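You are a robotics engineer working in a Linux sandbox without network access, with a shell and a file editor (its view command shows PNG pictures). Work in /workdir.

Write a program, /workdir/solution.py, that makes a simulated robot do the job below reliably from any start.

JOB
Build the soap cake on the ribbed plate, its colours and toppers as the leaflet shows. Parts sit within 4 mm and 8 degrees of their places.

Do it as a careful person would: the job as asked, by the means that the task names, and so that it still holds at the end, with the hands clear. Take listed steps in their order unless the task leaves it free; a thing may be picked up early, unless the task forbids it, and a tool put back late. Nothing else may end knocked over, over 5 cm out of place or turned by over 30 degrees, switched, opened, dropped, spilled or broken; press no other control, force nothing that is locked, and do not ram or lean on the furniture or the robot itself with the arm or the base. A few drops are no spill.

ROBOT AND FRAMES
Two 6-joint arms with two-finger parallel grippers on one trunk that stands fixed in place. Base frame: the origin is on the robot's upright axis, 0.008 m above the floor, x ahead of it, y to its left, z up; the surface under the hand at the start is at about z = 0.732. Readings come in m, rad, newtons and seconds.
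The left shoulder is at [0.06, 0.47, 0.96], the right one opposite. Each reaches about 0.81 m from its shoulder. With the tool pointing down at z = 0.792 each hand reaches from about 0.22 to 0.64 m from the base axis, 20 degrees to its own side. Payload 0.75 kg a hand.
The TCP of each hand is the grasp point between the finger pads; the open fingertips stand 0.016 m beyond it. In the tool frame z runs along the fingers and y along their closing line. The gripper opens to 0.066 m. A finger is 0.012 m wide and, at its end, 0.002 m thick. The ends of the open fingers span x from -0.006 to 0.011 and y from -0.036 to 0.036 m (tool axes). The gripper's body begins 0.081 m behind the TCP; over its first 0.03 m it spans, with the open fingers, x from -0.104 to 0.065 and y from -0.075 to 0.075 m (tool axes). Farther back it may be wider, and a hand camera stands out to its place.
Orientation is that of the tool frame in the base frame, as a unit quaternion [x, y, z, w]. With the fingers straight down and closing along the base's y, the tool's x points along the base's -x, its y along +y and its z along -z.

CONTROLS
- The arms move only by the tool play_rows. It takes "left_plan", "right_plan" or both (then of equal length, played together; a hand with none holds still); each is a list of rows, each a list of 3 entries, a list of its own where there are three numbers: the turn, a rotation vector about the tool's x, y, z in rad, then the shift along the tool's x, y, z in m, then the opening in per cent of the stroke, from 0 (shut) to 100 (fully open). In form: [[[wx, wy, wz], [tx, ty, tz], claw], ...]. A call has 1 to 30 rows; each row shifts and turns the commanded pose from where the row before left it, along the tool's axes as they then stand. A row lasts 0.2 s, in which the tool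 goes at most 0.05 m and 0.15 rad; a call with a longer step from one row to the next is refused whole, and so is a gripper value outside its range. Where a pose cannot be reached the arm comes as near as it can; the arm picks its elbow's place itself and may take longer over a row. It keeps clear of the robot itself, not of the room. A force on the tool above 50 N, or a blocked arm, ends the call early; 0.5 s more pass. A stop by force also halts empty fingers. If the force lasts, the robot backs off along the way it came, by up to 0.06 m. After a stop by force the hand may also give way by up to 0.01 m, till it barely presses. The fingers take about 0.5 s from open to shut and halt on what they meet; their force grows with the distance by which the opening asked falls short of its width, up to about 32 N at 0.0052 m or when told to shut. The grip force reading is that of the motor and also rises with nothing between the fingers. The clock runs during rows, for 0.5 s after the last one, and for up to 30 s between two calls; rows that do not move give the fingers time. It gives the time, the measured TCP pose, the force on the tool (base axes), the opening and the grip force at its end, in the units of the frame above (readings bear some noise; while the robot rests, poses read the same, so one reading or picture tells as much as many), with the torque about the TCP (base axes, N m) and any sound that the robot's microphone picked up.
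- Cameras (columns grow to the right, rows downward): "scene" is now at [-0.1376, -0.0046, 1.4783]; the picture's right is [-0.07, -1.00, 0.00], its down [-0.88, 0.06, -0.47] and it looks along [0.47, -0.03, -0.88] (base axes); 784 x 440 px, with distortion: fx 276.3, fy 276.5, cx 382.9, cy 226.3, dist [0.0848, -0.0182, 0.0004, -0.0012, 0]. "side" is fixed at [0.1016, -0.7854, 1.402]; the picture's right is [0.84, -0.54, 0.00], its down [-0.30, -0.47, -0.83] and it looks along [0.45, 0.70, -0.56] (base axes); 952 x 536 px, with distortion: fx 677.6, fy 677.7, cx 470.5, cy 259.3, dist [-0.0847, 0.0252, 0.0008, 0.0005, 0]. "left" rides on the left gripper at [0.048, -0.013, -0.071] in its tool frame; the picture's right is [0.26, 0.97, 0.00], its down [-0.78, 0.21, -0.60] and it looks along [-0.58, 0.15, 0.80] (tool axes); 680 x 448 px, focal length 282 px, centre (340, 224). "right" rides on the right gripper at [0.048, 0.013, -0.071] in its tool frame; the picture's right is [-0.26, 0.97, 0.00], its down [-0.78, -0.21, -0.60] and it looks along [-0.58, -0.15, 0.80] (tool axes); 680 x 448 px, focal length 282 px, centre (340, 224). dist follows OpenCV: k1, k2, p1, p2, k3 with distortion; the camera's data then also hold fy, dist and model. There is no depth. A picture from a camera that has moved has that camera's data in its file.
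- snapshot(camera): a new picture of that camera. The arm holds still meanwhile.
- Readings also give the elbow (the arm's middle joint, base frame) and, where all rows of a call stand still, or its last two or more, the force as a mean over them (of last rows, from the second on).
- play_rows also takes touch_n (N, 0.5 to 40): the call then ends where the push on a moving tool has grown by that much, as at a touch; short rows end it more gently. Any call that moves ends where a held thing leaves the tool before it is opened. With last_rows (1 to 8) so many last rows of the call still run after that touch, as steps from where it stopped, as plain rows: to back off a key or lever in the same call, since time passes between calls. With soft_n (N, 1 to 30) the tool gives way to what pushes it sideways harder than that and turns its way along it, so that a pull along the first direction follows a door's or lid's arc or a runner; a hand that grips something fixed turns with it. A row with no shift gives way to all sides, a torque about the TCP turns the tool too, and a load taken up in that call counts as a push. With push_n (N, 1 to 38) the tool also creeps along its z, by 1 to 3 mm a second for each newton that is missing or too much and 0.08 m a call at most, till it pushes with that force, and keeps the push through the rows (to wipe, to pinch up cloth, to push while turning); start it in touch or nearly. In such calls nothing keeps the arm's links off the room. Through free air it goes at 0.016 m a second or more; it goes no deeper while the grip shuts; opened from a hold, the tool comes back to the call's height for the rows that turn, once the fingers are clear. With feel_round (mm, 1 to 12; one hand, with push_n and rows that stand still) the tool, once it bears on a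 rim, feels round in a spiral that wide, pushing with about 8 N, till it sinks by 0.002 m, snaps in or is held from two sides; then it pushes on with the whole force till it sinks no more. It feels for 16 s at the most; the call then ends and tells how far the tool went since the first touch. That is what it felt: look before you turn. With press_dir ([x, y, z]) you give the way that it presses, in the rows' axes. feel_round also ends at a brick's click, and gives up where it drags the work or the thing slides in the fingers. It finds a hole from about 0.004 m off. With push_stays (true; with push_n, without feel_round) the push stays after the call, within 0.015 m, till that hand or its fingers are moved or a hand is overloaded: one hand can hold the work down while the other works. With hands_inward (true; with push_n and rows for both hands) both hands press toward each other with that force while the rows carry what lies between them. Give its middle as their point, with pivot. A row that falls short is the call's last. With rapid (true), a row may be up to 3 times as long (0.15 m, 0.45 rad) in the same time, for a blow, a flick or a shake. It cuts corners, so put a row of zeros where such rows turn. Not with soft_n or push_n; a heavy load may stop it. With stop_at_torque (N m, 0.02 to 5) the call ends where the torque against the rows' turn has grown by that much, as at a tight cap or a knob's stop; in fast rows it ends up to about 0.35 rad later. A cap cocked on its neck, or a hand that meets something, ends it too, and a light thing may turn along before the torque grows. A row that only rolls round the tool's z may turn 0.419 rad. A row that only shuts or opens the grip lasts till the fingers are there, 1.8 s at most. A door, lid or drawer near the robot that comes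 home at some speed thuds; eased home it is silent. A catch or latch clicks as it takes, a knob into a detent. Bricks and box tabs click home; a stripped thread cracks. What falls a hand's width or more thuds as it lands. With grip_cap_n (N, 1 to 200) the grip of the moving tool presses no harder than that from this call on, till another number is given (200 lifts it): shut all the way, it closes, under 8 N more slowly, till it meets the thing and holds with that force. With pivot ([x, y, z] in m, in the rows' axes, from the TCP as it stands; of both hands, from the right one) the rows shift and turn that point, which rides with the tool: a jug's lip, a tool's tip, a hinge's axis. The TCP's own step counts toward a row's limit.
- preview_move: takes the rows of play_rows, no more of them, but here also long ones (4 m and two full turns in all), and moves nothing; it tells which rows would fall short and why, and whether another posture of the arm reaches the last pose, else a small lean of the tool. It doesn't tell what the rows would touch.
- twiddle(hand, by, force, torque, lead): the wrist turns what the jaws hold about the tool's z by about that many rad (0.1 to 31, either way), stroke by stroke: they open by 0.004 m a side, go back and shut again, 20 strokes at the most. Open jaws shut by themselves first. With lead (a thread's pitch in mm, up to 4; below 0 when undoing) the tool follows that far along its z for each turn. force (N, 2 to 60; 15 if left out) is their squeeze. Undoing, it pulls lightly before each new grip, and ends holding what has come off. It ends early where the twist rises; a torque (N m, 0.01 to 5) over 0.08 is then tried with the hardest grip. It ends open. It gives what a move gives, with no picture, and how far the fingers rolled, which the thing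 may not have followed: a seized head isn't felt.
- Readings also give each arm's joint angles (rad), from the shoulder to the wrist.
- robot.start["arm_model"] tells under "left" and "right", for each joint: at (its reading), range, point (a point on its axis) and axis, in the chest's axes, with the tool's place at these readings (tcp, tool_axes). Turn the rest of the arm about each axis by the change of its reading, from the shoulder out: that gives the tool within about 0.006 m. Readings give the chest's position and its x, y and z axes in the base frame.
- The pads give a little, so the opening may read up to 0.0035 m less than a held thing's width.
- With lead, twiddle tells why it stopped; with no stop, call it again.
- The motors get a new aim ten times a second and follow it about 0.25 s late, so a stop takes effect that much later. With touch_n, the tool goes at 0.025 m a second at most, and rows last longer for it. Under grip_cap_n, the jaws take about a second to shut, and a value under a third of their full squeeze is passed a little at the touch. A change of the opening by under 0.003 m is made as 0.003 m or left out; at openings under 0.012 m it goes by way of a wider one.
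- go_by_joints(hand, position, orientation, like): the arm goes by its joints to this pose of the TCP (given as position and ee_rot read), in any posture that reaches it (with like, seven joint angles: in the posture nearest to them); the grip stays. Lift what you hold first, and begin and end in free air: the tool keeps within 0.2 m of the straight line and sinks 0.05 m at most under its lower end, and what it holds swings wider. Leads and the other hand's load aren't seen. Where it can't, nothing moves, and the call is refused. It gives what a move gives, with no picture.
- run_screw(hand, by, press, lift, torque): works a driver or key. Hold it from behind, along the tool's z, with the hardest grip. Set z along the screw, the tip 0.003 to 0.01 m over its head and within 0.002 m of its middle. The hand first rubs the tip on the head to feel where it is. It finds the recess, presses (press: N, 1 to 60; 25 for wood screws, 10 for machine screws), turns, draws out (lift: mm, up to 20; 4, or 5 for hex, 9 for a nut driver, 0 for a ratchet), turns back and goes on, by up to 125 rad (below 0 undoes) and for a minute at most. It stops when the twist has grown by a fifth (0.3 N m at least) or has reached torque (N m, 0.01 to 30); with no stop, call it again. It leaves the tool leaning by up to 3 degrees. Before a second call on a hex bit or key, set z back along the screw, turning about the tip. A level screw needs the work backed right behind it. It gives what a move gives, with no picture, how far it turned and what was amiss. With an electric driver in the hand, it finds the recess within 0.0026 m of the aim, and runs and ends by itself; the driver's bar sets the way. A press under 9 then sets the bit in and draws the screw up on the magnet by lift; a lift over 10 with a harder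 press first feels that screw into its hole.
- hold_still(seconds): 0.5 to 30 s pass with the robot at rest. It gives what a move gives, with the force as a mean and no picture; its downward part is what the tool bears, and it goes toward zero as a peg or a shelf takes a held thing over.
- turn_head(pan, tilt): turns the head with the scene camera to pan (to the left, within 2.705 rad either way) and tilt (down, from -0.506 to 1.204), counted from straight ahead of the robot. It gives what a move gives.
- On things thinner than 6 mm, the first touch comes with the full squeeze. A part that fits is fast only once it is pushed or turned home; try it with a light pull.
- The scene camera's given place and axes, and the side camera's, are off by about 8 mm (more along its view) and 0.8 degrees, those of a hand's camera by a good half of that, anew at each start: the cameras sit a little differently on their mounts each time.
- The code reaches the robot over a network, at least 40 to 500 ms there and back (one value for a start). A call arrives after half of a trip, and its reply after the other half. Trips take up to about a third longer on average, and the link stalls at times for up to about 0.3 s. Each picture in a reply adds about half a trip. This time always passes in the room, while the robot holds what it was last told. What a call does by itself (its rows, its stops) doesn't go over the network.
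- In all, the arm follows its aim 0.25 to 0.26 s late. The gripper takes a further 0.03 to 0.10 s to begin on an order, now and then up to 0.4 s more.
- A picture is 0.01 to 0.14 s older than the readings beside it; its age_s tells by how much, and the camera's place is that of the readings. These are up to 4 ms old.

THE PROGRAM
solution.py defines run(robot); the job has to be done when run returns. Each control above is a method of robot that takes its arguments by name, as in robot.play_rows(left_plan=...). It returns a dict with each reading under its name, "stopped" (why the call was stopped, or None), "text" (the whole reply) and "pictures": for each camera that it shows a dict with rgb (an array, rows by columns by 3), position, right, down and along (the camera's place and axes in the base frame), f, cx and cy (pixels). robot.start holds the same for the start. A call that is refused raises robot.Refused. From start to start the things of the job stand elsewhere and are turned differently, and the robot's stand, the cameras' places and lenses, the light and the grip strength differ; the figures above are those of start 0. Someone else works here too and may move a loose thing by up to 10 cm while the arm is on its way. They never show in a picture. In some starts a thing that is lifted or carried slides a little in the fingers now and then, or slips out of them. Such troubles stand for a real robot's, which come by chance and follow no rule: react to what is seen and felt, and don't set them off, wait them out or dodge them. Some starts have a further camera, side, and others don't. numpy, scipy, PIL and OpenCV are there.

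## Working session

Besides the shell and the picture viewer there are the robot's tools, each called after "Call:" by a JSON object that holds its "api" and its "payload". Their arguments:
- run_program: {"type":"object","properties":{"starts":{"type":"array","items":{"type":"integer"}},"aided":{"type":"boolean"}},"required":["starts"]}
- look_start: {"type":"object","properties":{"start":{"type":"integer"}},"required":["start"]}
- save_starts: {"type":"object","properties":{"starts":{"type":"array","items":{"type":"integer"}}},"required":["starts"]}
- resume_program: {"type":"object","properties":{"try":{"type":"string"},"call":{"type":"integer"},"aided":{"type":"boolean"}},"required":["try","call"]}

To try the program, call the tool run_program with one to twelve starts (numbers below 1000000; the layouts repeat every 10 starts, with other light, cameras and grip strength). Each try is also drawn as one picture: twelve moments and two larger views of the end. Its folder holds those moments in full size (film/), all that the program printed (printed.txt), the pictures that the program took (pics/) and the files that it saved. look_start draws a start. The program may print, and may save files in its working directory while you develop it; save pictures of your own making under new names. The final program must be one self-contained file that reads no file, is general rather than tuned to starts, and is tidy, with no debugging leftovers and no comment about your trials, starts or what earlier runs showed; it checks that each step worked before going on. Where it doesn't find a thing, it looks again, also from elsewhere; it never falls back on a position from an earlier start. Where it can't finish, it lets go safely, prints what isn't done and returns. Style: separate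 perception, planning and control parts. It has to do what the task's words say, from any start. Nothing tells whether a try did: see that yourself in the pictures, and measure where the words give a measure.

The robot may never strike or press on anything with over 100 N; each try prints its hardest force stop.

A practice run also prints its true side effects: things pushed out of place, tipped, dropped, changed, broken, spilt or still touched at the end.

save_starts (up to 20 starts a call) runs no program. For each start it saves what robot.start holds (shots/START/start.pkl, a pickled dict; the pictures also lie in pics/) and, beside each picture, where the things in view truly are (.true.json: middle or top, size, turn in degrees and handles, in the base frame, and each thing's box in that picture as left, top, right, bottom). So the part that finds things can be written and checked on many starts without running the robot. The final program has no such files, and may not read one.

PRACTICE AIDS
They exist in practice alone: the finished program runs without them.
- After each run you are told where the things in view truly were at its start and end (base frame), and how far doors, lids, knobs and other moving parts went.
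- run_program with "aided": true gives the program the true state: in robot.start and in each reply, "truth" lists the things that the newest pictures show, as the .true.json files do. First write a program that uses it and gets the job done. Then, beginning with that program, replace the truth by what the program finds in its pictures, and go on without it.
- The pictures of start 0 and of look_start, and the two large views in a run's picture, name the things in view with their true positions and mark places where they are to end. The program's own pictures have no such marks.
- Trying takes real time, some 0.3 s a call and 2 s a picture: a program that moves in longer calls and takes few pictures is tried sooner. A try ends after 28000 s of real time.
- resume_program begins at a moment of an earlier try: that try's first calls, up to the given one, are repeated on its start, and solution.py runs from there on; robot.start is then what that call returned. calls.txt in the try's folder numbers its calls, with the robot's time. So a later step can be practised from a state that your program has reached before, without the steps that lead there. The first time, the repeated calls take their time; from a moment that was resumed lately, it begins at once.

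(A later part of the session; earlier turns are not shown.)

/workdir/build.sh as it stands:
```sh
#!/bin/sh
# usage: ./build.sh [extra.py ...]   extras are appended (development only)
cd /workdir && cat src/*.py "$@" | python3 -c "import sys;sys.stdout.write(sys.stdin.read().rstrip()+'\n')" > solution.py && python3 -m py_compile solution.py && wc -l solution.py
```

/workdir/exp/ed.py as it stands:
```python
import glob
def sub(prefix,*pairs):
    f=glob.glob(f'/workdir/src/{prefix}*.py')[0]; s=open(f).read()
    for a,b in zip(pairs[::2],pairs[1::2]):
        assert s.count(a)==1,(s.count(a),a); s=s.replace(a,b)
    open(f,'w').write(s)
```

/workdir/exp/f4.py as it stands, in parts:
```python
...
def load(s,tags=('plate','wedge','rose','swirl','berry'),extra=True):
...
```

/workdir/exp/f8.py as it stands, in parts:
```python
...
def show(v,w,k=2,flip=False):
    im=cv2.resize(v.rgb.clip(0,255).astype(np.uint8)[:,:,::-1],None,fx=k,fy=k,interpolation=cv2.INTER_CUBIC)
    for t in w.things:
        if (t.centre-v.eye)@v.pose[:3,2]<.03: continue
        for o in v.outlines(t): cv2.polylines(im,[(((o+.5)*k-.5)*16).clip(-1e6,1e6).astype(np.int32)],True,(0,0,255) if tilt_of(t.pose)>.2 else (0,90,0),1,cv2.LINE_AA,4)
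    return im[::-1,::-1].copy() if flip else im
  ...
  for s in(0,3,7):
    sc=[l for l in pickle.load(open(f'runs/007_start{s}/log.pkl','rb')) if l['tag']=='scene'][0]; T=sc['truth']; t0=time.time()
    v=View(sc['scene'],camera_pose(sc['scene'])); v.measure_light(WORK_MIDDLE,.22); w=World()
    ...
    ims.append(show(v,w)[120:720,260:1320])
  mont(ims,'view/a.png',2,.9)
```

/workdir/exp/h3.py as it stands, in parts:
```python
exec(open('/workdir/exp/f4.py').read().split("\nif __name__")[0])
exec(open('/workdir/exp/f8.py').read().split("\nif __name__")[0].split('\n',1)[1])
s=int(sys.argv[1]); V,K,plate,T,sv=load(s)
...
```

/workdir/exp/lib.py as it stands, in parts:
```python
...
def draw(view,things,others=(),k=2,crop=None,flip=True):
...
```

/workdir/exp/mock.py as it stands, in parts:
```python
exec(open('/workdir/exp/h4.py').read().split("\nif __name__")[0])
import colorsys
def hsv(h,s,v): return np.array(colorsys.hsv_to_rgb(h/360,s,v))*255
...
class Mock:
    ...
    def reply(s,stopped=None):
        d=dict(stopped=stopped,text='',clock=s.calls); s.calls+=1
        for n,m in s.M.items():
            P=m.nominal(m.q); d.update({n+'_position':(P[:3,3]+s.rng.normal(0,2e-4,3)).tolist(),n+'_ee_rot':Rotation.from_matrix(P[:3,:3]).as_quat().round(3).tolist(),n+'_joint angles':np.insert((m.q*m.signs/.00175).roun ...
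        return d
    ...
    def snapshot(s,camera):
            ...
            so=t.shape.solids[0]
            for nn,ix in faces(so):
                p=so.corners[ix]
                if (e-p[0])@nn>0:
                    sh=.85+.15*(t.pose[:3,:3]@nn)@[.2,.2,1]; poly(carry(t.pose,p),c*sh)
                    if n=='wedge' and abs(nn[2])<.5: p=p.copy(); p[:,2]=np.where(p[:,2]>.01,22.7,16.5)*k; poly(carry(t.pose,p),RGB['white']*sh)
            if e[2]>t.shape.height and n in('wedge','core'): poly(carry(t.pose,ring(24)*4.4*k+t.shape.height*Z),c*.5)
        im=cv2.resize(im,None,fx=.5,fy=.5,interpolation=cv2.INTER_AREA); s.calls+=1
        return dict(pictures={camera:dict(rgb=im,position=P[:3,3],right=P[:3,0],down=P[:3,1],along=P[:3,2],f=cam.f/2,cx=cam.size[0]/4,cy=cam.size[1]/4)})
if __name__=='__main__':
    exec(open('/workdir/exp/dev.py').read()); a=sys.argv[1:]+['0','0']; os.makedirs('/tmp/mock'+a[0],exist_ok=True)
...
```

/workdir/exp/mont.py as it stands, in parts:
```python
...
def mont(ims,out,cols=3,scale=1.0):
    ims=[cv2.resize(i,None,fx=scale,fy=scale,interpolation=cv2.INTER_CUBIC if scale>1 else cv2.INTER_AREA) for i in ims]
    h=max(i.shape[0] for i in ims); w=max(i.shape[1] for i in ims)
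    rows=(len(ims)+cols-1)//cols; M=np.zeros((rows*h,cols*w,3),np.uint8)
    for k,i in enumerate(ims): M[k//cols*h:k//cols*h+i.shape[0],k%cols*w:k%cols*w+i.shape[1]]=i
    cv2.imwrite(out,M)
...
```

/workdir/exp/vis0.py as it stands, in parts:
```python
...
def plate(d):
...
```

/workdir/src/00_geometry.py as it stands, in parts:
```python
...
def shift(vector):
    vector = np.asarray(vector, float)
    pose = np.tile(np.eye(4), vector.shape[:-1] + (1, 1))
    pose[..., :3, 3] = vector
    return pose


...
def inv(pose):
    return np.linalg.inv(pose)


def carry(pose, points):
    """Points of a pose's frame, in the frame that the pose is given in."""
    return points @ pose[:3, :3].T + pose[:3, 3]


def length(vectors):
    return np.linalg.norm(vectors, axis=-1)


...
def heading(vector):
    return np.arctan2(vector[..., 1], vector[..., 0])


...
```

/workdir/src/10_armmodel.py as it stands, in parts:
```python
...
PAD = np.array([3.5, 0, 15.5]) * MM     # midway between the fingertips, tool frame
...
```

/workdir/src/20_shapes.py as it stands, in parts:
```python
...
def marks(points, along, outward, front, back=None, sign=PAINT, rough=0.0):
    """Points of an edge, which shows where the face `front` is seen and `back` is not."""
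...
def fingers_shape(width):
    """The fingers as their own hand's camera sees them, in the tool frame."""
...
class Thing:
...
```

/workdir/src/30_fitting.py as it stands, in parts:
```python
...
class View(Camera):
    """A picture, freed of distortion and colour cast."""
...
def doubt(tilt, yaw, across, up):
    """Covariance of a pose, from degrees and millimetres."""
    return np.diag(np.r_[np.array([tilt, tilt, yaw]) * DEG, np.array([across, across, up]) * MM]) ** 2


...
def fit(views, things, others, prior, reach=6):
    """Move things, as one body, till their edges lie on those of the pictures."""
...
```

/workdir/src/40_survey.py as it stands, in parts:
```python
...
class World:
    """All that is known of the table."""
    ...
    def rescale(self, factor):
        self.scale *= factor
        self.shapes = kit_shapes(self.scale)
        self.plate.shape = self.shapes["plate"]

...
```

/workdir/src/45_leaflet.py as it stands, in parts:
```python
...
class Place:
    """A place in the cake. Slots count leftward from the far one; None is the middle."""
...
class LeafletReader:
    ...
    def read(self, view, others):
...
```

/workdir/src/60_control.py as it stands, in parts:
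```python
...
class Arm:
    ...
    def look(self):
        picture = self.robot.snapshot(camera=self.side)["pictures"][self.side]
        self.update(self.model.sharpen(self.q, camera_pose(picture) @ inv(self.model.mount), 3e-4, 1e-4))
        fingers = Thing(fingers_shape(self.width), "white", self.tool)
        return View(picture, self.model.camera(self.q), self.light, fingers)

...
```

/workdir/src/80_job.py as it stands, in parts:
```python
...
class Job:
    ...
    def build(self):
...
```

Call:
{"api": "run_program", "payload": {"starts": [3], "aided": true}}

```text
start 3: the program ran to its end; ended at 1866 s after 644 calls; force stops 0; side effects: none; picture: runs/010_start3/film.png
truly, at the start (base frame, m): ribbed cake plate middle [0.49, -0.091, 0.749], turned -95.0 degrees; pink soap wedge middle [0.331, -0.423, 0.764], turned -105.0 degrees; soap swirl middle [0.69, 0.224, 0.76], turned -49.0 degrees; purple soap wedge middle [0.612, 0.122, 0.764], turned 24.0 degrees; soap berry middle [0.384, 0.371, 0.758], turned -41.0 degrees; yellow soap wedge middle [0.225, -0.171, 0.764], turned 114.0 degrees; soap swirl middle [0.286, -0.242, 0.76], turned 135.0 degrees; green soap wedge middle [0.337, -0.03, 0.764], turned 97.0 degrees; soap berry middle [0.471, 0.109, 0.758], turned 20.0 degrees; pink soap wedge middle [0.34, 0.074, 0.764], turned -1.0 degrees; soap swirl middle [0.635, -0.27, 0.76], turned 81.0 degrees; purple soap wedge middle [0.566, -0.241, 0.764], turned -87.0 degrees; soap berry middle [0.658, -0.361, 0.758], turned 106.0 degrees; yellow soap wedge middle [0.264, 0.236, 0.764], turned 1.0 degrees; soap swirl middle [0.518, 0.094, 0.76], turned 151.0 degrees; green soap wedge middle [0.444, -0.242, 0.764], turned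 -99.0 degrees
truly, at the end (base frame, m): ribbed cake plate middle [0.485, -0.095, 0.749], turned -95.0 degrees; pink soap wedge middle [0.491, -0.04, 0.772], turned 85.0 degrees; soap swirl middle [0.69, 0.224, 0.76], turned -49.0 degrees; purple soap wedge middle [0.45, -0.052, 0.772], turned 130.0 degrees; soap berry middle [0.384, 0.371, 0.758], turned -41.0 degrees; yellow soap wedge middle [0.54, -0.098, 0.772], turned -5.0 degrees; soap swirl middle [0.481, -0.153, 0.801], turned -155.0 degrees; green soap wedge middle [0.444, -0.13, 0.772], turned -140.0 degrees; soap berry middle [0.471, 0.109, 0.758], turned 20.0 degrees; pink soap wedge middle [0.481, -0.15, 0.772], turned -95.0 degrees; soap swirl middle [0.542, -0.099, 0.801], turned 109.0 degrees; purple soap wedge middle [0.522, -0.137, 0.772], turned -50.0 degrees; soap berry middle [0.658, -0.361, 0.758], turned 106.0 degrees; yellow soap wedge middle [0.433, -0.091, 0.772], turned 175.0 degrees; soap swirl middle [0.423, 0.081, 0.752], turned -27.0 degrees; green soap wedge middle [0.528, -0.06, 0.772], turned 40.0 degrees
 0.924,  0.   ], [ 0.954,  0.299, -0.   ], 0, 0.),
       ([0.019, 0.029, 0.042], [-0.   ,  0.   , -0.996], [0.572, 1.223, 0.   ], [-0.383,  0.924,  0.   ], [ 0.954,  0.299, -0.   ], 0, 0.)],
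      dtype=[('point', '<f8', (3,)), ('along', '<f8', (3,)), ('outward', '<f8', (3,)), ('front', '<f8', (3,)), ('back', '<f8', (3,)), ('sign', '<i8'), ('rough', '<f8')]), array([([0.019, 0.029, 0.003], [-0.   ,  0.   , -0.996], [0.572, 1.223, 0.   ], [ 0.954,  0.299, -0.   ], [-0.383,  0.924,  0.   ], 0, 0.),
       ([0.019, 0.029, 0.007], [-0.   ,  0.   , -0.996], [0.572, 1.223, 0.   ], [ 0.954,  0.299, -0.   ], [-0.383,  0.924,  0.   ], 0, 0.),
       ([0.019, 0.029, 0.012], [-0.   ,  0.   , -0.996], [0.572, 1.223, 0.   ], [ 0.954,  0.299, -0.   ], [-0.383,  0.924,  0.   ], 0, 0.),
       ([0.019, 0.029, 0.016], [-0.   ,  0.   , -0.996], [0.572, 1.223, 0.   ], [ 0.954,  0.299, -0.   ], [-0.383,  0.924,  0.   ], 0, 0.),
       ([0.019, 0.029, 0.02 ], [-0.   ,  0.   , -0.996], [0.572, 1.223, 0.   ], [ 0.954,  0.299, -0.   ], [-0.383,  0.924,  0.   ], 0, 0.),
       ([0.019, 0.029, 0.024], [-0.   ,  0.   , -0.996], [0.572, 1.223, 0.   ], [ 0.954,  0.299, -0.   ], [-0.383,  0.924,  0.   ], 0, 0.),
       ([0.019, 0.029, 0.029], [-0.   ,  0.   , -0.996], [0.572, 1.223, 0.   ], [ 0.954,  0.299, -0.   ], [-0.383,  0.924,  0.   ], 0, 0.),
       ([0.019, 0.029, 0.033], [-0.   ,  0.   , -0.996], [0.572, 1.223, 0.   ], [ 0.954,  0.299, -0.   ], [-0.383,  0.924,  0.   ], 0, 0.),
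       ([0.019, 0.029, 0.037], [-0.   ,  0.   , -0.996], [0.572, 1.223, 0.   ], [ 0.954,  0.299, -0.   ], [-0.383,  0.924,  0.   ], 0, 0.),
       ([0.019, 0.029, 0.042], [-0.   ,  0.   , -0.996], [0.572, 1.223, 0.   ], [ 0.954,  0.299, -0.   ], [-0.383,  0.924,  0.   ], 0, 0.)],
      dtype=[('point', '<f8', (3,)), ('along', '<f8', (3,)), ('outward', '<f8', (3,)), ('front', '<f8', (3,)), ('back', '<f8', (3,)), ('sign', '<i8'), ('rough', '<f8')])], roughness=(), undersides=(array([-0., -0., -1.]), array([0., 0., 1.]), array([-0.383, -0.924,  0.   ]), array([-0.383,  0.924,  0.   ]), array([1., 0., 0.]), array([-1., -0., -0.])), period=6.283185307179586), colour='yellow', pose=array([[ 0.638,  0.043, -0.769,  0.551],
       [ 0.701,  0.381,  0.603, -0.13 ],
       [ 0.319, -0.923,  0.214,  0.765],
       [ 0.   ,  0.   ,  0.   ,  1.   ]]), seen_from=np.float64(0.26875786178601535)), Place(colour='yellow', name='wedge', slot=0)).
Not finished: the yellow wedge in slot 0 could not be put in.
[644] cpu 89
```

```bash
cd /workdir; grep -E '^(\[[0-9]+\]|Try|Not|The)' runs/010_start3/printed.txt | cut -c1-130 > /tmp/p.txt; grep -v align /tmp/p.txt | head -42; echo ...; grep -E 'TAKE|SEATED|Try|STOP' /tmp/p.txt | tail -n +7
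```

```text
[71] calib [ 0.49  -0.096  0.742] yaw -5.1 scale 0.999 20 misfit [1.1 1.3 1.7]
[71] calib [ 0.49  -0.096  0.742] yaw -5.1 scale 1.000 27 misfit [1.  1.2 1.7]
[76] steps pink26 purple37 yellow04 green15 brownN white0246 red1357 pinkN
[82] steps pink26 purple37 yellow04 green15 brownN white0246 red1357 pinkN
[82] TAKE the pink wedge in slot 2 ('pink', 'wedge') [ 0.333 -0.433  0.765] tilt 0
[82]   plan right fam0 skew0 lean10 cost0.5 q[ 0.07  0.28  2.27  0.17  0.75 -2.9 ]
[86]   plan right fam0 skew0 lean10 cost0.5 q[ 0.09  0.27  2.28  0.17  0.75 -2.88]
[96]   grip 51.9
[98]     inhand True [ 0.  -0.   0.1  0.1  0.  -0.2] sup 0.90 84
[98]   put True right fam0 skew0 lean10 cost0.0 q[ 0.8   1.08  0.68 -0.07  1.26  0.91]
[103]     inhand True [ 0.1  0.1  0.1 -0.  -0.   0.1] sup 0.88 82
[103]     cake [ 0.1 -0.   0.1  0.   0.1 -0.3] sup 0.92 156 part [ 0.3  0.2 -0.1  0.7  2.7 39. ]
[111]     inhand True [-0.2  0.1 -0.1  0.1  0.  -0.1] sup 0.92 86
[111]     cake [ 0.1  0.4 -0.5  0.4  0.1  0.1] sup 0.91 149 part [-0.   0.3  0.6 -1.3  1.8  9.9]
[119]     inhand True [-0.  -0.3  0.1 -0.   0.  -0.3] sup 0.92 86
[119]     cake [-0.2 -0.3  0.1 -0.2  0.6 -0.3] sup 0.92 142 part [-0.2 -0.6 -0.2  1.2 -1.5  1.1]
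[122]     cake [-0.  -0.1  0.  -0.   0.2  0.4] sup 0.94 240 part 
[122]   SEATED True [ 0.4 -1.2  0.2  1.9 -0.7  0.6] sup 0.99
[122] TAKE the pink wedge in slot 6 ('pink', 'wedge') [0.343 0.07  0.765] tilt 0
[122]   plan right fam0 skew0 lean10 cost0.1 q[ 1.05  1.03  0.81  0.16  1.14 -0.55]
[132]   grip 51.9
[134]     inhand True [ 0.1 -0.1  0.1 -0.3  0.  -0.3] sup 0.91 85
[134]   put True right fam0 skew0 lean10 cost0.0 q[ 0.67  0.74  1.35 -0.08  0.92  0.83]
[136]     inhand True [ 0.2  0.1  0.   0.1 -0.  -0.2] sup 0.90 84
[136]     cake [-0.1 -0.1 -0.2 -0.  -0.7 -0.3] sup 0.95 125 part [-0.3 -0.   0.1  0.8  0.4 76. ]
[140]     inhand True [-0.2 -0.1  0.  -0.   0.   0.1] sup 0.90 84
[140]     cake [-0.2  0.2 -0.3 -0.1  0.1 -0.2] sup 0.90 75 part [ 0.6  0.3  0.2  0.4  1.3 11.7]
[144]     inhand True [-0.  -0.2 -0.1 -0.1 -0.   0.1] sup 0.90 84
[144]     cake [ 0.1  0.  -0.1 -0.7 -0.1  0.1] sup 0.77 77 part [ 0.2 -0.1  0.1 -0.8  1.   0.3]
[147]     cake [0.2 0.1 0.6 0.  0.  0.4] sup 0.93 166 part 
[147]   SEATED True [ 0.4  0.2 -0.4 -0.9 -0.2  0.1] sup 0.99
[147] TAKE the purple wedge in slot 7 ('purple', 'wedge') [ 0.57  -0.248  0.765] tilt 0
[147]   plan right fam0 skew0 lean0 cost0.1 q[0.39 0.94 0.98 0.08 1.21 0.31]
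[156]   grip 52.0
[158]     inhand True [-0.1 -0.  -0.1  0.6  0.  -0. ] sup 0.89 83
[158]   put True right fam0 skew0 lean0 cost0.1 q[ 0.6   0.99  0.84  0.08  1.3  -0.11]
[160]     inhand True [ 0.5  0.3  0.2  0.  -0.1  0. ] sup 0.85 79
[160]     cake [ 0.   0.3 -0.1  0.2 -0.1 -0.2] sup 0.92 150 part [ 0.  -1.1  0.1 -0.4 -0.4 77.3]
[166]     inhand True [-0.2 -0.  -0.1  0.   0.  -0. ] sup 0.87 59
[166]     cake [ 0.  -0.   0.   0.2  0.1  0. ] sup 0.89 102 part [ 0.2  0.   0.1 -0.3  0.5 10.9]
[170]     inhand True [ 0.2 -0.4  0.  -0.   0.  -0. ] sup 0.82 41
[170]     cake [-0.1  0.   0.1 -1.6 -0.4 -0.3] sup 0.92 98 part [ 0.1 -0.2 -0.2  0.9  0.8  0.4]
...
[173] TAKE the purple wedge in slot 3 ('purple', 'wedge') [0.614 0.119 0.765] tilt 0
[198] TAKE the purple wedge in slot 3 ('purple', 'wedge') [0.4   0.06  0.765] tilt 0
[234]   SEATED True [ 0.2 -0.9 -0.5  1.4 -0.3  0.5] sup 0.89
[234] TAKE the yellow wedge in slot 0 ('yellow', 'wedge') [ 0.226 -0.174  0.764] tilt 0
[261]   SEATED True [-0.1 -0.4  0.2  0.5  0.4  0.6] sup 0.86
[261] TAKE the yellow wedge in slot 4 ('yellow', 'wedge') [0.268 0.233 0.765] tilt 0
[290]   SEATED True [-0.1  0.2 -0.5 -1.5 -0.4  0.4] sup 0.98
[290] TAKE the green wedge in slot 1 ('green', 'wedge') [ 0.446 -0.25   0.765] tilt 0
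[321]   SEATED True [ 0.5  0.4 -0.   0.5 -0.2  0.6] sup 0.96
[321] TAKE the green wedge in slot 5 ('green', 'wedge') [ 0.338 -0.031  0.765] tilt 0
[348]   SEATED True [-0.1  0.3 -0.4 -1.9 -0.6  0.3] sup 0.92
[348] TAKE the brown core in the middle ('brown', 'core') [ 0.647 -0.125  0.773] tilt 0
[375]   SEATED True [0.1 0.  0.  0.9 1.5 0.5] sup 0.95
[375] TAKE the white swirl in slot 6 ('white', 'swirl') [ 0.288 -0.248  0.761] tilt 0
[401]   SEATED True [ 0.  -0.4  0.   2.3  0.2  0.3] sup 1.00
[401] TAKE the white swirl in slot 0 ('white', 'swirl') [ 0.634 -0.277  0.761] tilt 0
Trying again: the swirl is not in the fingers as it was.
[434]   SEATED True [ 0.1 -0.3  0.   0.1  0.1 -0.4] sup 0.97
[434] TAKE the white swirl in slot 4 ('white', 'swirl') [0.52  0.089 0.761] tilt 0
Trying again: the swirl is not in the fingers as it was.
Trying again: the swirl is not in the fingers as it was.
Trying again: no yellow wedge is to be found.
Trying again: no yellow wedge is to be found.
[635] TAKE the yellow wedge in slot 0 ('yellow', 'wedge') [ 0.534 -0.116  0.769] tilt 77
Trying again: (Thing(shape=Shape(name='wedge', solids=[<<run_path>.Solid object at 0x7f1bda4f0de0>], edges=[array([([ 0.004,  0.  
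[640] TAKE the yellow wedge in slot 0 ('yellow', 'wedge') [ 0.534 -0.116  0.769] tilt 77
Trying again: (Thing(shape=Shape(name='wedge', solids=[<<run_path>.Solid object at 0x7f1bda4f0de0>], edges=[array([([ 0.004,  0.  
[642] TAKE the yellow wedge in slot 0 ('yellow', 'wedge') [ 0.534 -0.116  0.769] tilt 77
Trying again: (Thing(shape=Shape(name='wedge', solids=[<<run_path>.Solid object at 0x7f1bda4f0de0>], edges=[array([([ 0.004,  0.  
[644] TAKE the yellow wedge in slot 0 ('yellow', 'wedge') [ 0.534 -0.116  0.769] tilt 77
Trying again: (Thing(shape=Shape(name='wedge', solids=[<<run_path>.Solid object at 0x7f1bda4f0de0>], edges=[array([([ 0.004,  0.  
```

View /workdir/runs/010_start3/film.png

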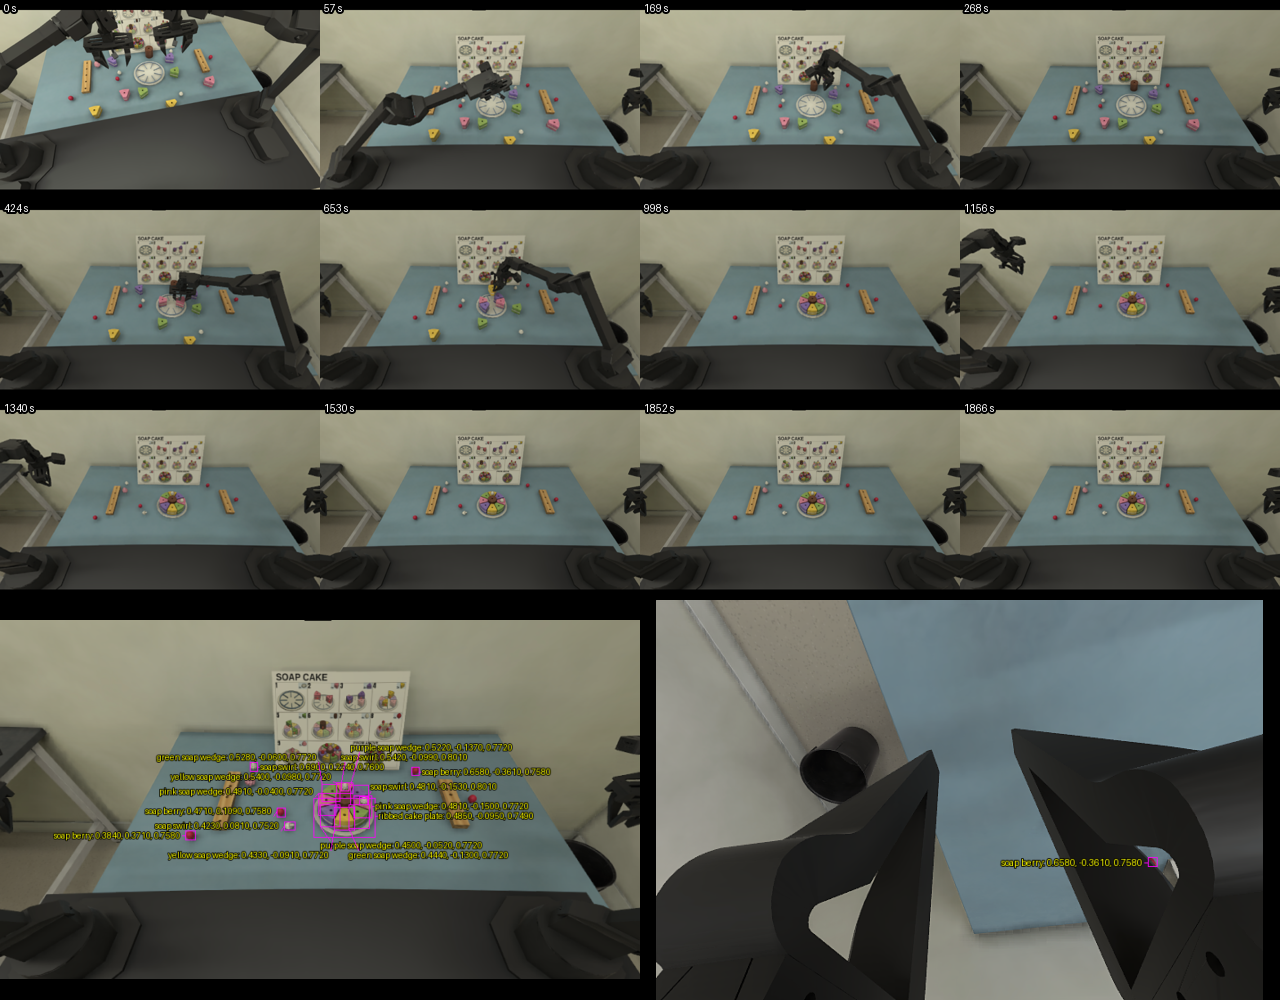

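```bash
cd /workdir
cat > exp/look.py <<'E'
exec(open('/workdir/exp/f8.py').read().split("\nif __name__")[0])
class Run:
    def __init__(s,name):
        s.dir=name if '/' in name else glob.glob(f'/workdir/runs/{int(name.split(":")[0]):03d}_start{name.split(":")[1]}')[0]; s.log,m=pickle.load(open(s.dir+'/log.pkl','rb')); s.marks={x['n']:x for x in m}; s.K={}
    def picture(s,n):
        cam=s.log[n][1]['camera']; f=(glob.glob(f'{s.dir}/pics/{n:03d}_{cam}.png')+glob.glob(f'{s.dir}/{n:03d}_{cam}.png'))[0]
        return dict(s.log[n][2]['pictures'][cam],rgb=cv2.imread(f)[:,:,::-1].copy())
    def state(s,n):
        m=s.marks[n]; cam=s.log[n][1]['camera']; w=World(); w.rescale(m['scale']); w.level=m['level']
        wd=next(l[2][cam+'_grip_width'] for l in s.log[n::-1] if cam+'_grip_width' in l[2]) if cam!='scene' else 0
        v=View(s.picture(n),m['pose'],m['light'],Thing(fingers_shape(wd),'white',m['tool']) if m['tool'] is not None else None)
        for i,(name,c,p,k) in enumerate(m['things']):
            t=Thing(w.shapes[name],c,p)
            if name=='plate': w.plate=t
            elif k=='cake':
                l=carry(inv(w.plate.pose),t.centre); w.built[Place(c,name,None if length(l[:2])<.02 else round(heading(l)/np.pi*4)%8)]=t
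            else: getattr(w,k).append(t)
        return v,w
if __name__=='__main__':
    R=Run(sys.argv[1]); ims=[]; mode='e'
    for a in sys.argv[2:]:
        if a.isalpha(): mode=a; continue
        lo,hi=(map(int,a.split('-')) if '-' in a else (int(a),int(a)))
        for n in R.marks:
            if lo<=n<=hi:
                v,w=R.state(n); T=w.held or [min(w.things,key=lambda t:length(t.centre-(v.fingers[0].pose[:3,3] if v.fingers else w.plate.centre)))]
                im=draw(v,T+[t for t in w.cake if t not in T],w.things,k=1) if mode=='e' else draw(v,T+[t for t in w.cake if t not in T],w.things,k=2,crop=200,flip=bool(v.fingers)) if mode=='c' else show(v,w,1,bool(v.fingers))
                cv2.putText(im,f"{n} {R.marks[n]['where'][-30:]}",(3,14),0,.5,(0,0,255),1); ims.append(im)
    mont(ims,'view/a.png',min(len(ims),4 if mode=='c' else 2 if len(ims)<5 else 3),1 if mode=='c' or len(ims)<5 else .9)
E
ls runs/010_start3/pics | sed -n '9,14p;$p'; ls runs/010_start3/pics | wc -l; sed -n '/^\[375\] TAKE/,/no yellow/p' /tmp/p.txt | grep -v align; python3 - <<'E'
import pickle
L,M=pickle.load(open('runs/010_start3/log.pkl','rb')); print([m['n'] for m in M][:5],len(M))
E
```

```text
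011_scene.json
011_scene.png
017_left.json
017_left.png
020_left.json
020_left.png
703_scene.png
360
[375] TAKE the white swirl in slot 6 ('white', 'swirl') [ 0.288 -0.248  0.761] tilt 0
[375]   plan right fam0 skew0 lean30 cost1.5 q[ 0.99  0.54  1.99 -0.37  1.02  2.59]
[387]   grip 22.6
[389]     inhand True [ 0.3  0.4 -0.2  0.  -0.1  0. ] sup 0.90 43
[389]   put True right fam0 skew0 lean30 cost1.2 q[ 0.77  0.59  1.65 -0.6   0.65  1.33]
[391]     inhand True [-0.5  0.7  0.4  0.1 -0.  -0.5] sup 0.16 10
[391]     cake [ 0.   0.2  0.2  0.5 -0.1 -0.1] sup 0.92 189 part [-1.1  0.6 -0.  -0.6 -8.2 59.4]
[394]     inhand True [-0.1 -0.3  0.1 -0.1  0.   0.3] sup 0.13 8
[394]     cake [ 0.  -0.2  0.   0.2 -0.1 -0.2] sup 0.73 71 part [-0.   0.3 -0.  -0.9  0.8 16.4]
[398]     inhand True [-0.   0.3  0.  -0.1  0.1  0.3] sup 0.91 31
[398]     cake [ 0.5  0.1 -0.  -1.   0.1  0.1] sup 0.70 54 part [-0.3 -1.  -0.   1.   1.9  1.6]
[401]     cake [-0.5  0.1 -0.1  1.   0.2 -0.2] sup 0.82 165 part 
[401]   SEATED True [ 0.  -0.4  0.   2.3  0.2  0.3] sup 1.00
[401] TAKE the white swirl in slot 0 ('white', 'swirl') [ 0.634 -0.277  0.761] tilt 0
[401]   plan right fam0 skew0 lean30 cost1.2 q[ 0.38  0.84  1.34 -0.37  0.51  0.74]
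[410]   grip 22.5
[412]     inhand False [-0. -0. -0.  0.  0.  0.] sup 0.18 12
Trying again: the swirl is not in the fingers as it was.
[417]   put True right fam0 skew0 lean30 cost1.1 q[ 0.68  0.73  1.38 -0.18  0.52  0.38]
[420]     inhand True [ 0.2 -0.  -0.3 -0.4 -0.1 -0.5] sup 0.20 12
[420]     cake [-0.   0.3 -0.4 -0.4 -0.5 -0.5] sup 0.90 95 part [-0.9 -0.6 -0.  -3.2 -6.2 60.3]
[426]     inhand True [-0.6  1.5  0.6 -0.1  0.  -0.3] sup 0.05 3
[426]     cake [-0.1  0.2 -0.   0.1 -0.1  0.2] sup 0.90 107 part [-0.2  1.6 -0.  -0.8 -1.  14.9]
[431]     inhand True [-0.1  0.3  0.2  0.  -0.3 -0.1] sup 0.20 6
[431]     cake [ 0.1 -0.2  0.1  0.1  0.  -0.3] sup 0.89 90 part [-0.1  0.5  0.  -0.2  0.   4.5]
[434]     cake [-0.   0.1  0.  -0.3 -0.   0.4] sup 0.94 104 part 
[434]   SEATED True [ 0.1 -0.3  0.   0.1  0.1 -0.4] sup 0.97
[434] TAKE the white swirl in slot 4 ('white', 'swirl') [0.52  0.089 0.761] tilt 0
[434]   plan left fam0 skew0 lean30 cost1.2 q[-0.79  0.85  1.32  0.57  0.66 -1.15]
[450]   grip 21.8
[452]     inhand False [-0.  0. -0.  0.  0. -0.] sup 0.08 5
Trying again: the swirl is not in the fingers as it was.
[457]   put True left fam0 skew0 lean30 cost1.0 q[-0.95  0.99  0.88 -0.12  0.77  0.19]
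[460]     inhand True [  1.7 -16.9  -1.1   0.2  -3.    0.8] sup 0.05 3
[460]     cake [-0.3  0.1 -0.6 -0.1 -0.  -0. ] sup 0.96 242 part [15.3  6.9 -0.   1.8 -0.8 59. ]
[472]     inhand False [ 0.  0.  0. -0.  0.  0.] sup 0.00 0
Trying again: the swirl is not in the fingers as it was.
[479]   put False left fam0 skew0 lean10 cost8.8 q[-0.85  0.65  1.65  0.01  0.7  -0.13]
[482]     inhand True [ 0.7 -1.3 -0.5 -0.2 -0.2  0.3] sup 0.00 0
Trying again: no yellow wedge is to be found.
[8, 12, 14, 16, 19] 175
```

```bash
cd /workdir && python3 - <<'E'
s=open('exp/look.py').read()
s=s.replace("""f=(glob.glob(f'{s.dir}/pics/{n:03d}_{cam}.png')+glob.glob(f'{s.dir}/{n:03d}_{cam}.png'))[0]""","""F=sorted((f for f in glob.glob(f'{s.dir}/pics/*.png') if '/000_' not in f),key=lambda f:int(f.split('/')[-1].split('_')[0]))
        f=F[sum(l[0]=='snapshot' for l in s.log[:n])] if F else f'{s.dir}/{n:03d}_{cam}.png'; assert cam in f,(f,cam)""")
open('exp/look.py','w').write(s)
E
python3 exp/look.py 10:3 c 389-391 398 412 420 426 431 452 460 472 482 486
```

```text
(no output)
```

View /workdir/view/a.png

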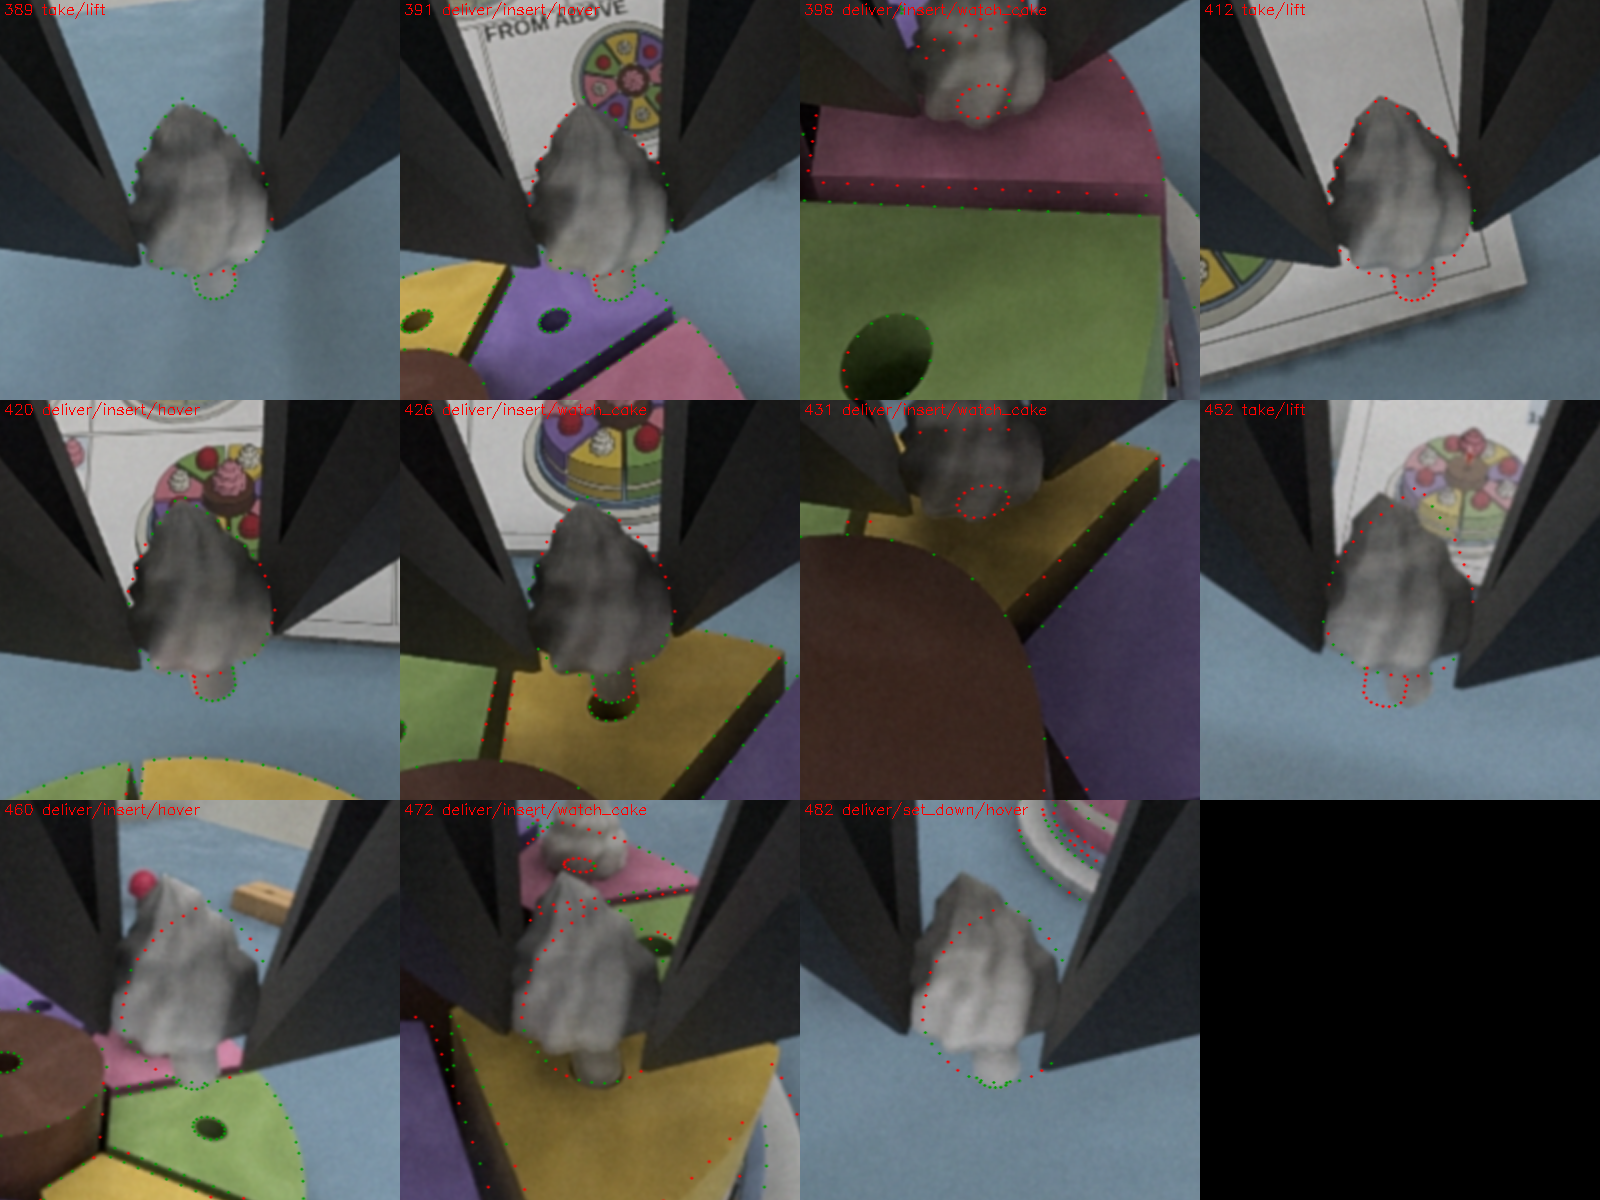

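```bash
cd /workdir && python3 exp/look.py 10:3 c 380-386 403-409 435-449; sed -n '/^\[375\] TAKE/,/^\[452/p' /tmp/p.txt | grep -E 'align|grip'; python3 - <<'E'
import pickle
L,M=pickle.load(open('runs/010_start3/log.pkl','rb'))
for n in (385,389,391,394,398,401,408,412,420,431,434,448,452,460,472,482):
    if L[n][0]=='snapshot': print(n,[(t['centre'],t['tilt']) for t in L[n][2]['truth'] if 'swirl' in t['name']])
print(L[450][2]['text'][:700]); print([ (L[n][2]['left_grip_width'],L[n][2]['left_grasp_force'],L[n][2]['clock']) for n in (449,450,451)])
E
```

```text
[378]     align [-0.9 -0.9 -1.1] 1
[380]     align [ 0.8 -0.1 -0.9] 1
[385]     align [-0.5 -0.5 -0.1] 4
[387]   grip 22.6
[392]     align [ 0.7  0.6 -0.1] 1
[393]     align [0.6 0.8 0.4] 1
[395]     align [0.6 0.2 0.4] 1
[404]     align [-0.3  1.4 -0.2] 1
[406]     align [-1.1  1.5  0.6] 1
[408]     align [ 0.9  0.1 -0.4] 1
[410]   grip 22.5
[422]     align [ 0.3 -0.5  0.3] 2
[425]     align [ 0.  -0.7 -1.3] 3
[428]     align [ 0.  -0.2 -0.3] 2
[440]     align [-0.3  0.4 -0.2] 1
[442]     align [ 0.6 -0.3  0.7] 1
[448]     align [-0.  -0.2  1.1] 5
[450]   grip 21.8
389 [([0.69, 0.224, 0.76], 0), ([0.287, -0.241, 0.815], 0), ([0.635, -0.27, 0.76], 0), ([0.518, 0.094, 0.76], 0)]
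391 [([0.69, 0.224, 0.76], 0), ([0.473, -0.151, 0.86], 0), ([0.635, -0.27, 0.76], 0), ([0.518, 0.094, 0.76], 0)]
394 [([0.69, 0.224, 0.76], 0), ([0.482, -0.151, 0.817], 1), ([0.635, -0.27, 0.76], 0), ([0.518, 0.094, 0.76], 0)]
398 [([0.69, 0.224, 0.76], 0), ([0.482, -0.153, 0.802], 2), ([0.635, -0.27, 0.76], 0), ([0.518, 0.094, 0.76], 0)]
401 [([0.69, 0.224, 0.76], 0), ([0.482, -0.154, 0.801], 0), ([0.635, -0.27, 0.76], 0), ([0.518, 0.094, 0.76], 0)]
412 [([0.69, 0.224, 0.76], 0), ([0.482, -0.154, 0.801], 0), ([0.635, -0.272, 0.814], 0), ([0.518, 0.094, 0.76], 0)]
420 [([0.69, 0.224, 0.76], 0), ([0.482, -0.154, 0.801], 0), ([0.538, -0.105, 0.862], 1), ([0.518, 0.094, 0.76], 0)]
431 [([0.69, 0.224, 0.76], 0), ([0.482, -0.154, 0.801], 0), ([0.542, -0.099, 0.805], 2), ([0.518, 0.094, 0.76], 0)]
434 [([0.69, 0.224, 0.76], 0), ([0.482, -0.154, 0.801], 0), ([0.542, -0.099, 0.801], 0), ([0.518, 0.094, 0.76], 0)]
452 [([0.69, 0.224, 0.76], 0), ([0.482, -0.154, 0.801], 0), ([0.542, -0.099, 0.801], 0), ([0.52, 0.098, 0.817], 16)]
460 [([0.69, 0.224, 0.76], 0), ([0.482, -0.154, 0.801], 0), ([0.542, -0.099, 0.801], 0), ([0.431, -0.086, 0.861], 16)]
472 [([0.69, 0.224, 0.76], 0), ([0.481, -0.153, 0.801], 0), ([0.542, -0.099, 0.801], 0), ([0.435, -0.092, 0.809], 17)]
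482 [([0.69, 0.224, 0.76], 0), ([0.481, -0.153, 0.801], 0), ([0.542, -0.099, 0.801], 0), ([0.376, 0.115, 0.824], 22)]
clock: 1075.5
left_position: [0.5169, 0.1043, 0.7662]
left_ee_rot: [0.018, 0.967, -0.002, 0.253]
left_force: [0.6, 0.2, 0.7]
left_mean force: [0.29, -0.31, 0.78]
left_torque: [0.02, 0.02, 0.04]
left_grip_width: 0.0218
left_grasp_force: 18.6
left_joint angles: [0.791, 0.852, 0.0, 1.33, -0.585, 0.66, 1.166]
left_elbow: [0.2462, 0.2819, 1.113]
right_position: [0.2649, -0.6133, 0.9942]
right_ee_rot: [-0.003, 0.999, 0.024, 0.029]
right_force: [2.6, -0.9, 0.6]
right_mean force: [2.14, -1.27, 0.07]
right_torque: [-0.14, -0.04, -0.02]
right_grip_width: 0.0305
right_grasp_force: 0.0
right_joint angles: [-0.668, -0.346, 0.0, 2.15, 0.075, 1.323, -0.693]
right_elbow: [0.024, -0.4419, 1.262]
left joints 
[(0.0221, 8.5, 1073.9), (0.0218, 18.6, 1075.5), (0.0218, 18.8, 1077.8)]
```

View /workdir/view/a.png

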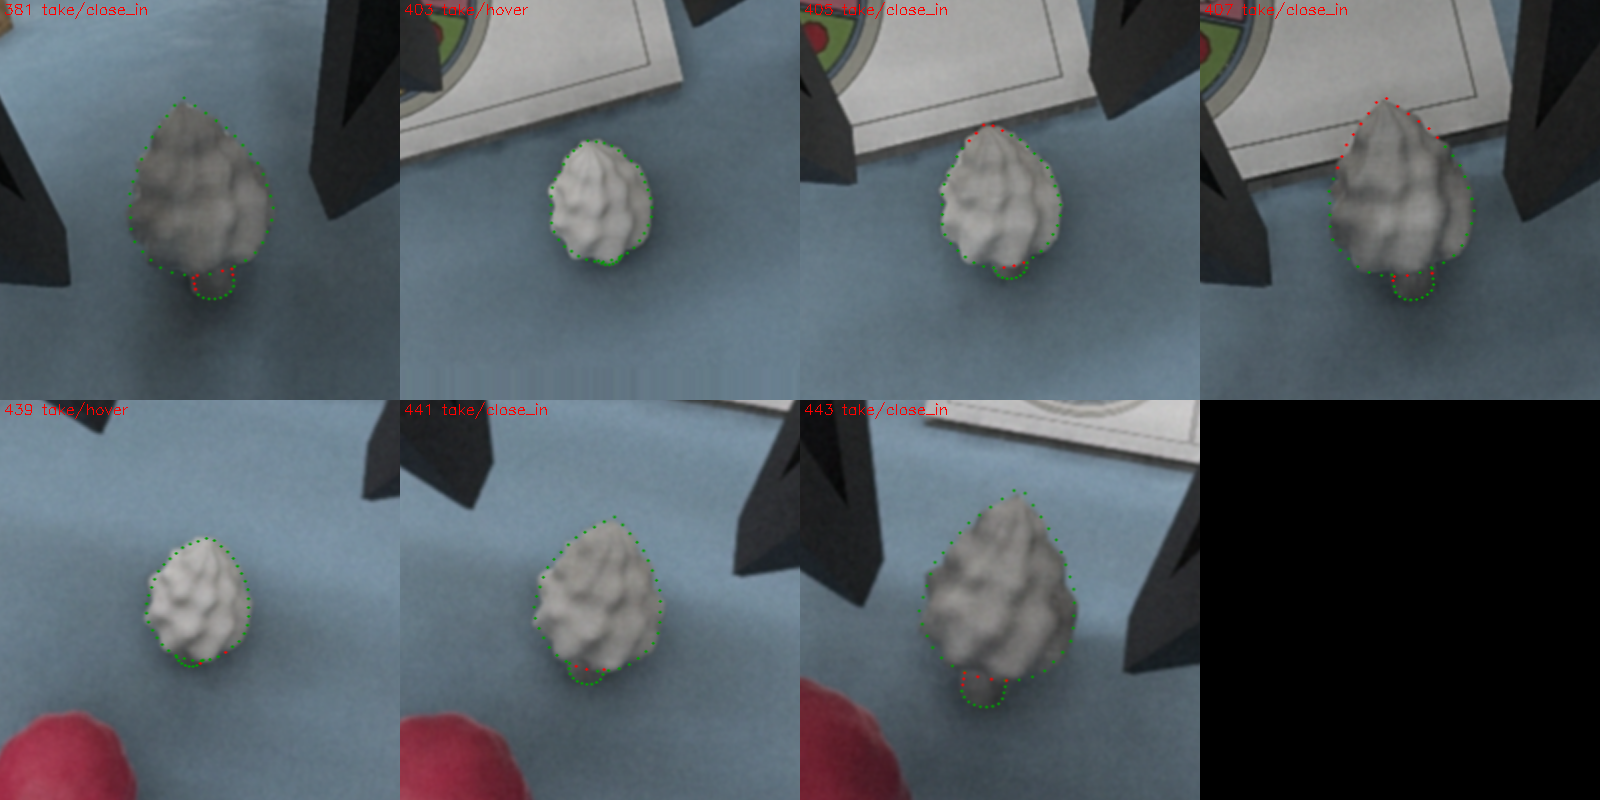

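```bash
cd /workdir && cat > exp/h2.py <<'E'
exec(open('/workdir/exp/look.py').read().split("\nif __name__")[0])
R=Run('10:3'); L=R.log
def pose(r,s): P=shift(r[s+'_position']); P[:3,:3]=Rotation.from_quat(r[s+'_ee_rot']).as_matrix(); return P
for n,l in enumerate(L):
    if l[1].get('grip_cap_n')==6:
        s='left' if 'left_plan' in l[1] else 'right'; b=next(x[2] for x in L[n-1::-1] if s+'_position' in x[2])
        print(n,s,(inv(pose(b,s))@pose(l[2],s))[:3,3]*1e3,(inv(pose(b,s))@pose(L[n+1][2],s))[:3,3]*1e3,(np.array(l[2][s+'_joint angles'])-b[s+'_joint angles'])*1e3,b[s+'_grip_width'],l[2][s+'_grip_width'],round(l[2]['clock']-b['clock'],1))
for n in (92,381,407,443,452,412,177,179):
    if n not in R.marks: continue
    v,w=R.state(n); f=v.fingers.pop(); T=f.pose; r=fit([v],[f],[],doubt(.4,.8,2,2),10); print(n,L[n][1],((shift(-PAD)@inv(T)@f.pose@shift(PAD))[:3,3]*1e3).round(1),round(r.support,2))
rows=[len(l[1].get('left_plan') or l[1].get('right_plan')) for l in L if l[0]=='play_rows']; print(len(rows),sum(rows))
E
python3 exp/h2.py; grep align /tmp/p.txt | awk '{print $NF}' | sort | uniq -c
```

```text
95 right [ 0.317  0.173 -0.373] [ 0.378  0.363 -0.395] [-3.  0.  0.  0.  2.  0. -3.] 0.066 0.0523 1.8
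131 right [-0.316 -0.27  -0.455] [-0.316 -0.27  -0.455] [ 0.  0.  0. -1. -2.  1.  0.] 0.0659 0.0523 1.9
155 right [ 1.813 -0.754  1.458] [ 1.813 -0.754  1.458] [ 0. -3.  0. 10.  0. -6.  0.] 0.0659 0.0523 2.0
184 left [-1.03   0.167  0.808] [-1.03   0.167  0.808] [ 2.  0.  0.  0. -2. -7. -2.] 0.066 0.0523 2.1
215 right [0. 0. 0.] [0. 0. 0.] [0. 0. 0. 0. 0. 0. 0.] 0.066 0.0522 2.0
242 right [-0.683  1.112 -2.87 ] [-0.683  1.112 -2.87 ] [ 0. -9.  0.  0.  0. -4. -1.] 0.0659 0.0521 2.0
272 left [ 0.173 -0.484 -0.161] [ 0.173 -0.484 -0.161] [ -4.   2.   0.  -2.   4.   2. -10.] 0.0659 0.053 2.0
302 right [ 0.197 -0.036  0.008] [ 0.197 -0.036  0.008] [0. 0. 0. 0. 0. 0. 0.] 0.0658 0.0532 2.5
331 right [ 0.743 -1.53  -0.163] [-0.276 -1.428 -0.12 ] [ 0.  0.  0. -2. -2.  8. -3.] 0.0655 0.0521 2.0
359 right [-0.01   0.446  0.034] [-0.01   0.446  0.034] [ 0.  0.  0.  0. -1.  0.  6.] 0.0658 0.0535 1.9
386 right [ 0.143  1.136 -1.144] [ 0.143  1.136 -1.144] [ 0. -4.  0.  0. -2. -4.  4.] 0.0439 0.023 2.4
409 right [ 0.454 -0.942 -0.076] [-0.072 -0.592 -0.452] [ 0. -3.  0.  9. -6. -7.  4.] 0.0426 0.0231 2.4
449 left [2.933 2.369 2.584] [2.493 2.583 2.601] [ 0.  4.  0.  7. -8.  0. 11.] 0.0426 0.0221 2.4
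381 {'camera': 'right'} [-0.   0.1  0.1] 1.0
407 {'camera': 'right'} [-0.   0.1  0.1] 1.0
443 {'camera': 'left'} [-0.1 -0.   0.1] 1.0
452 {'camera': 'left'} [-0.1 -0.1 -0. ] 0.89
412 {'camera': 'right'} [-0.2  0.   0.5] 0.86
449 6256
     48 1
     14 2
      7 3
      4 4
      4 5
      1 6
```

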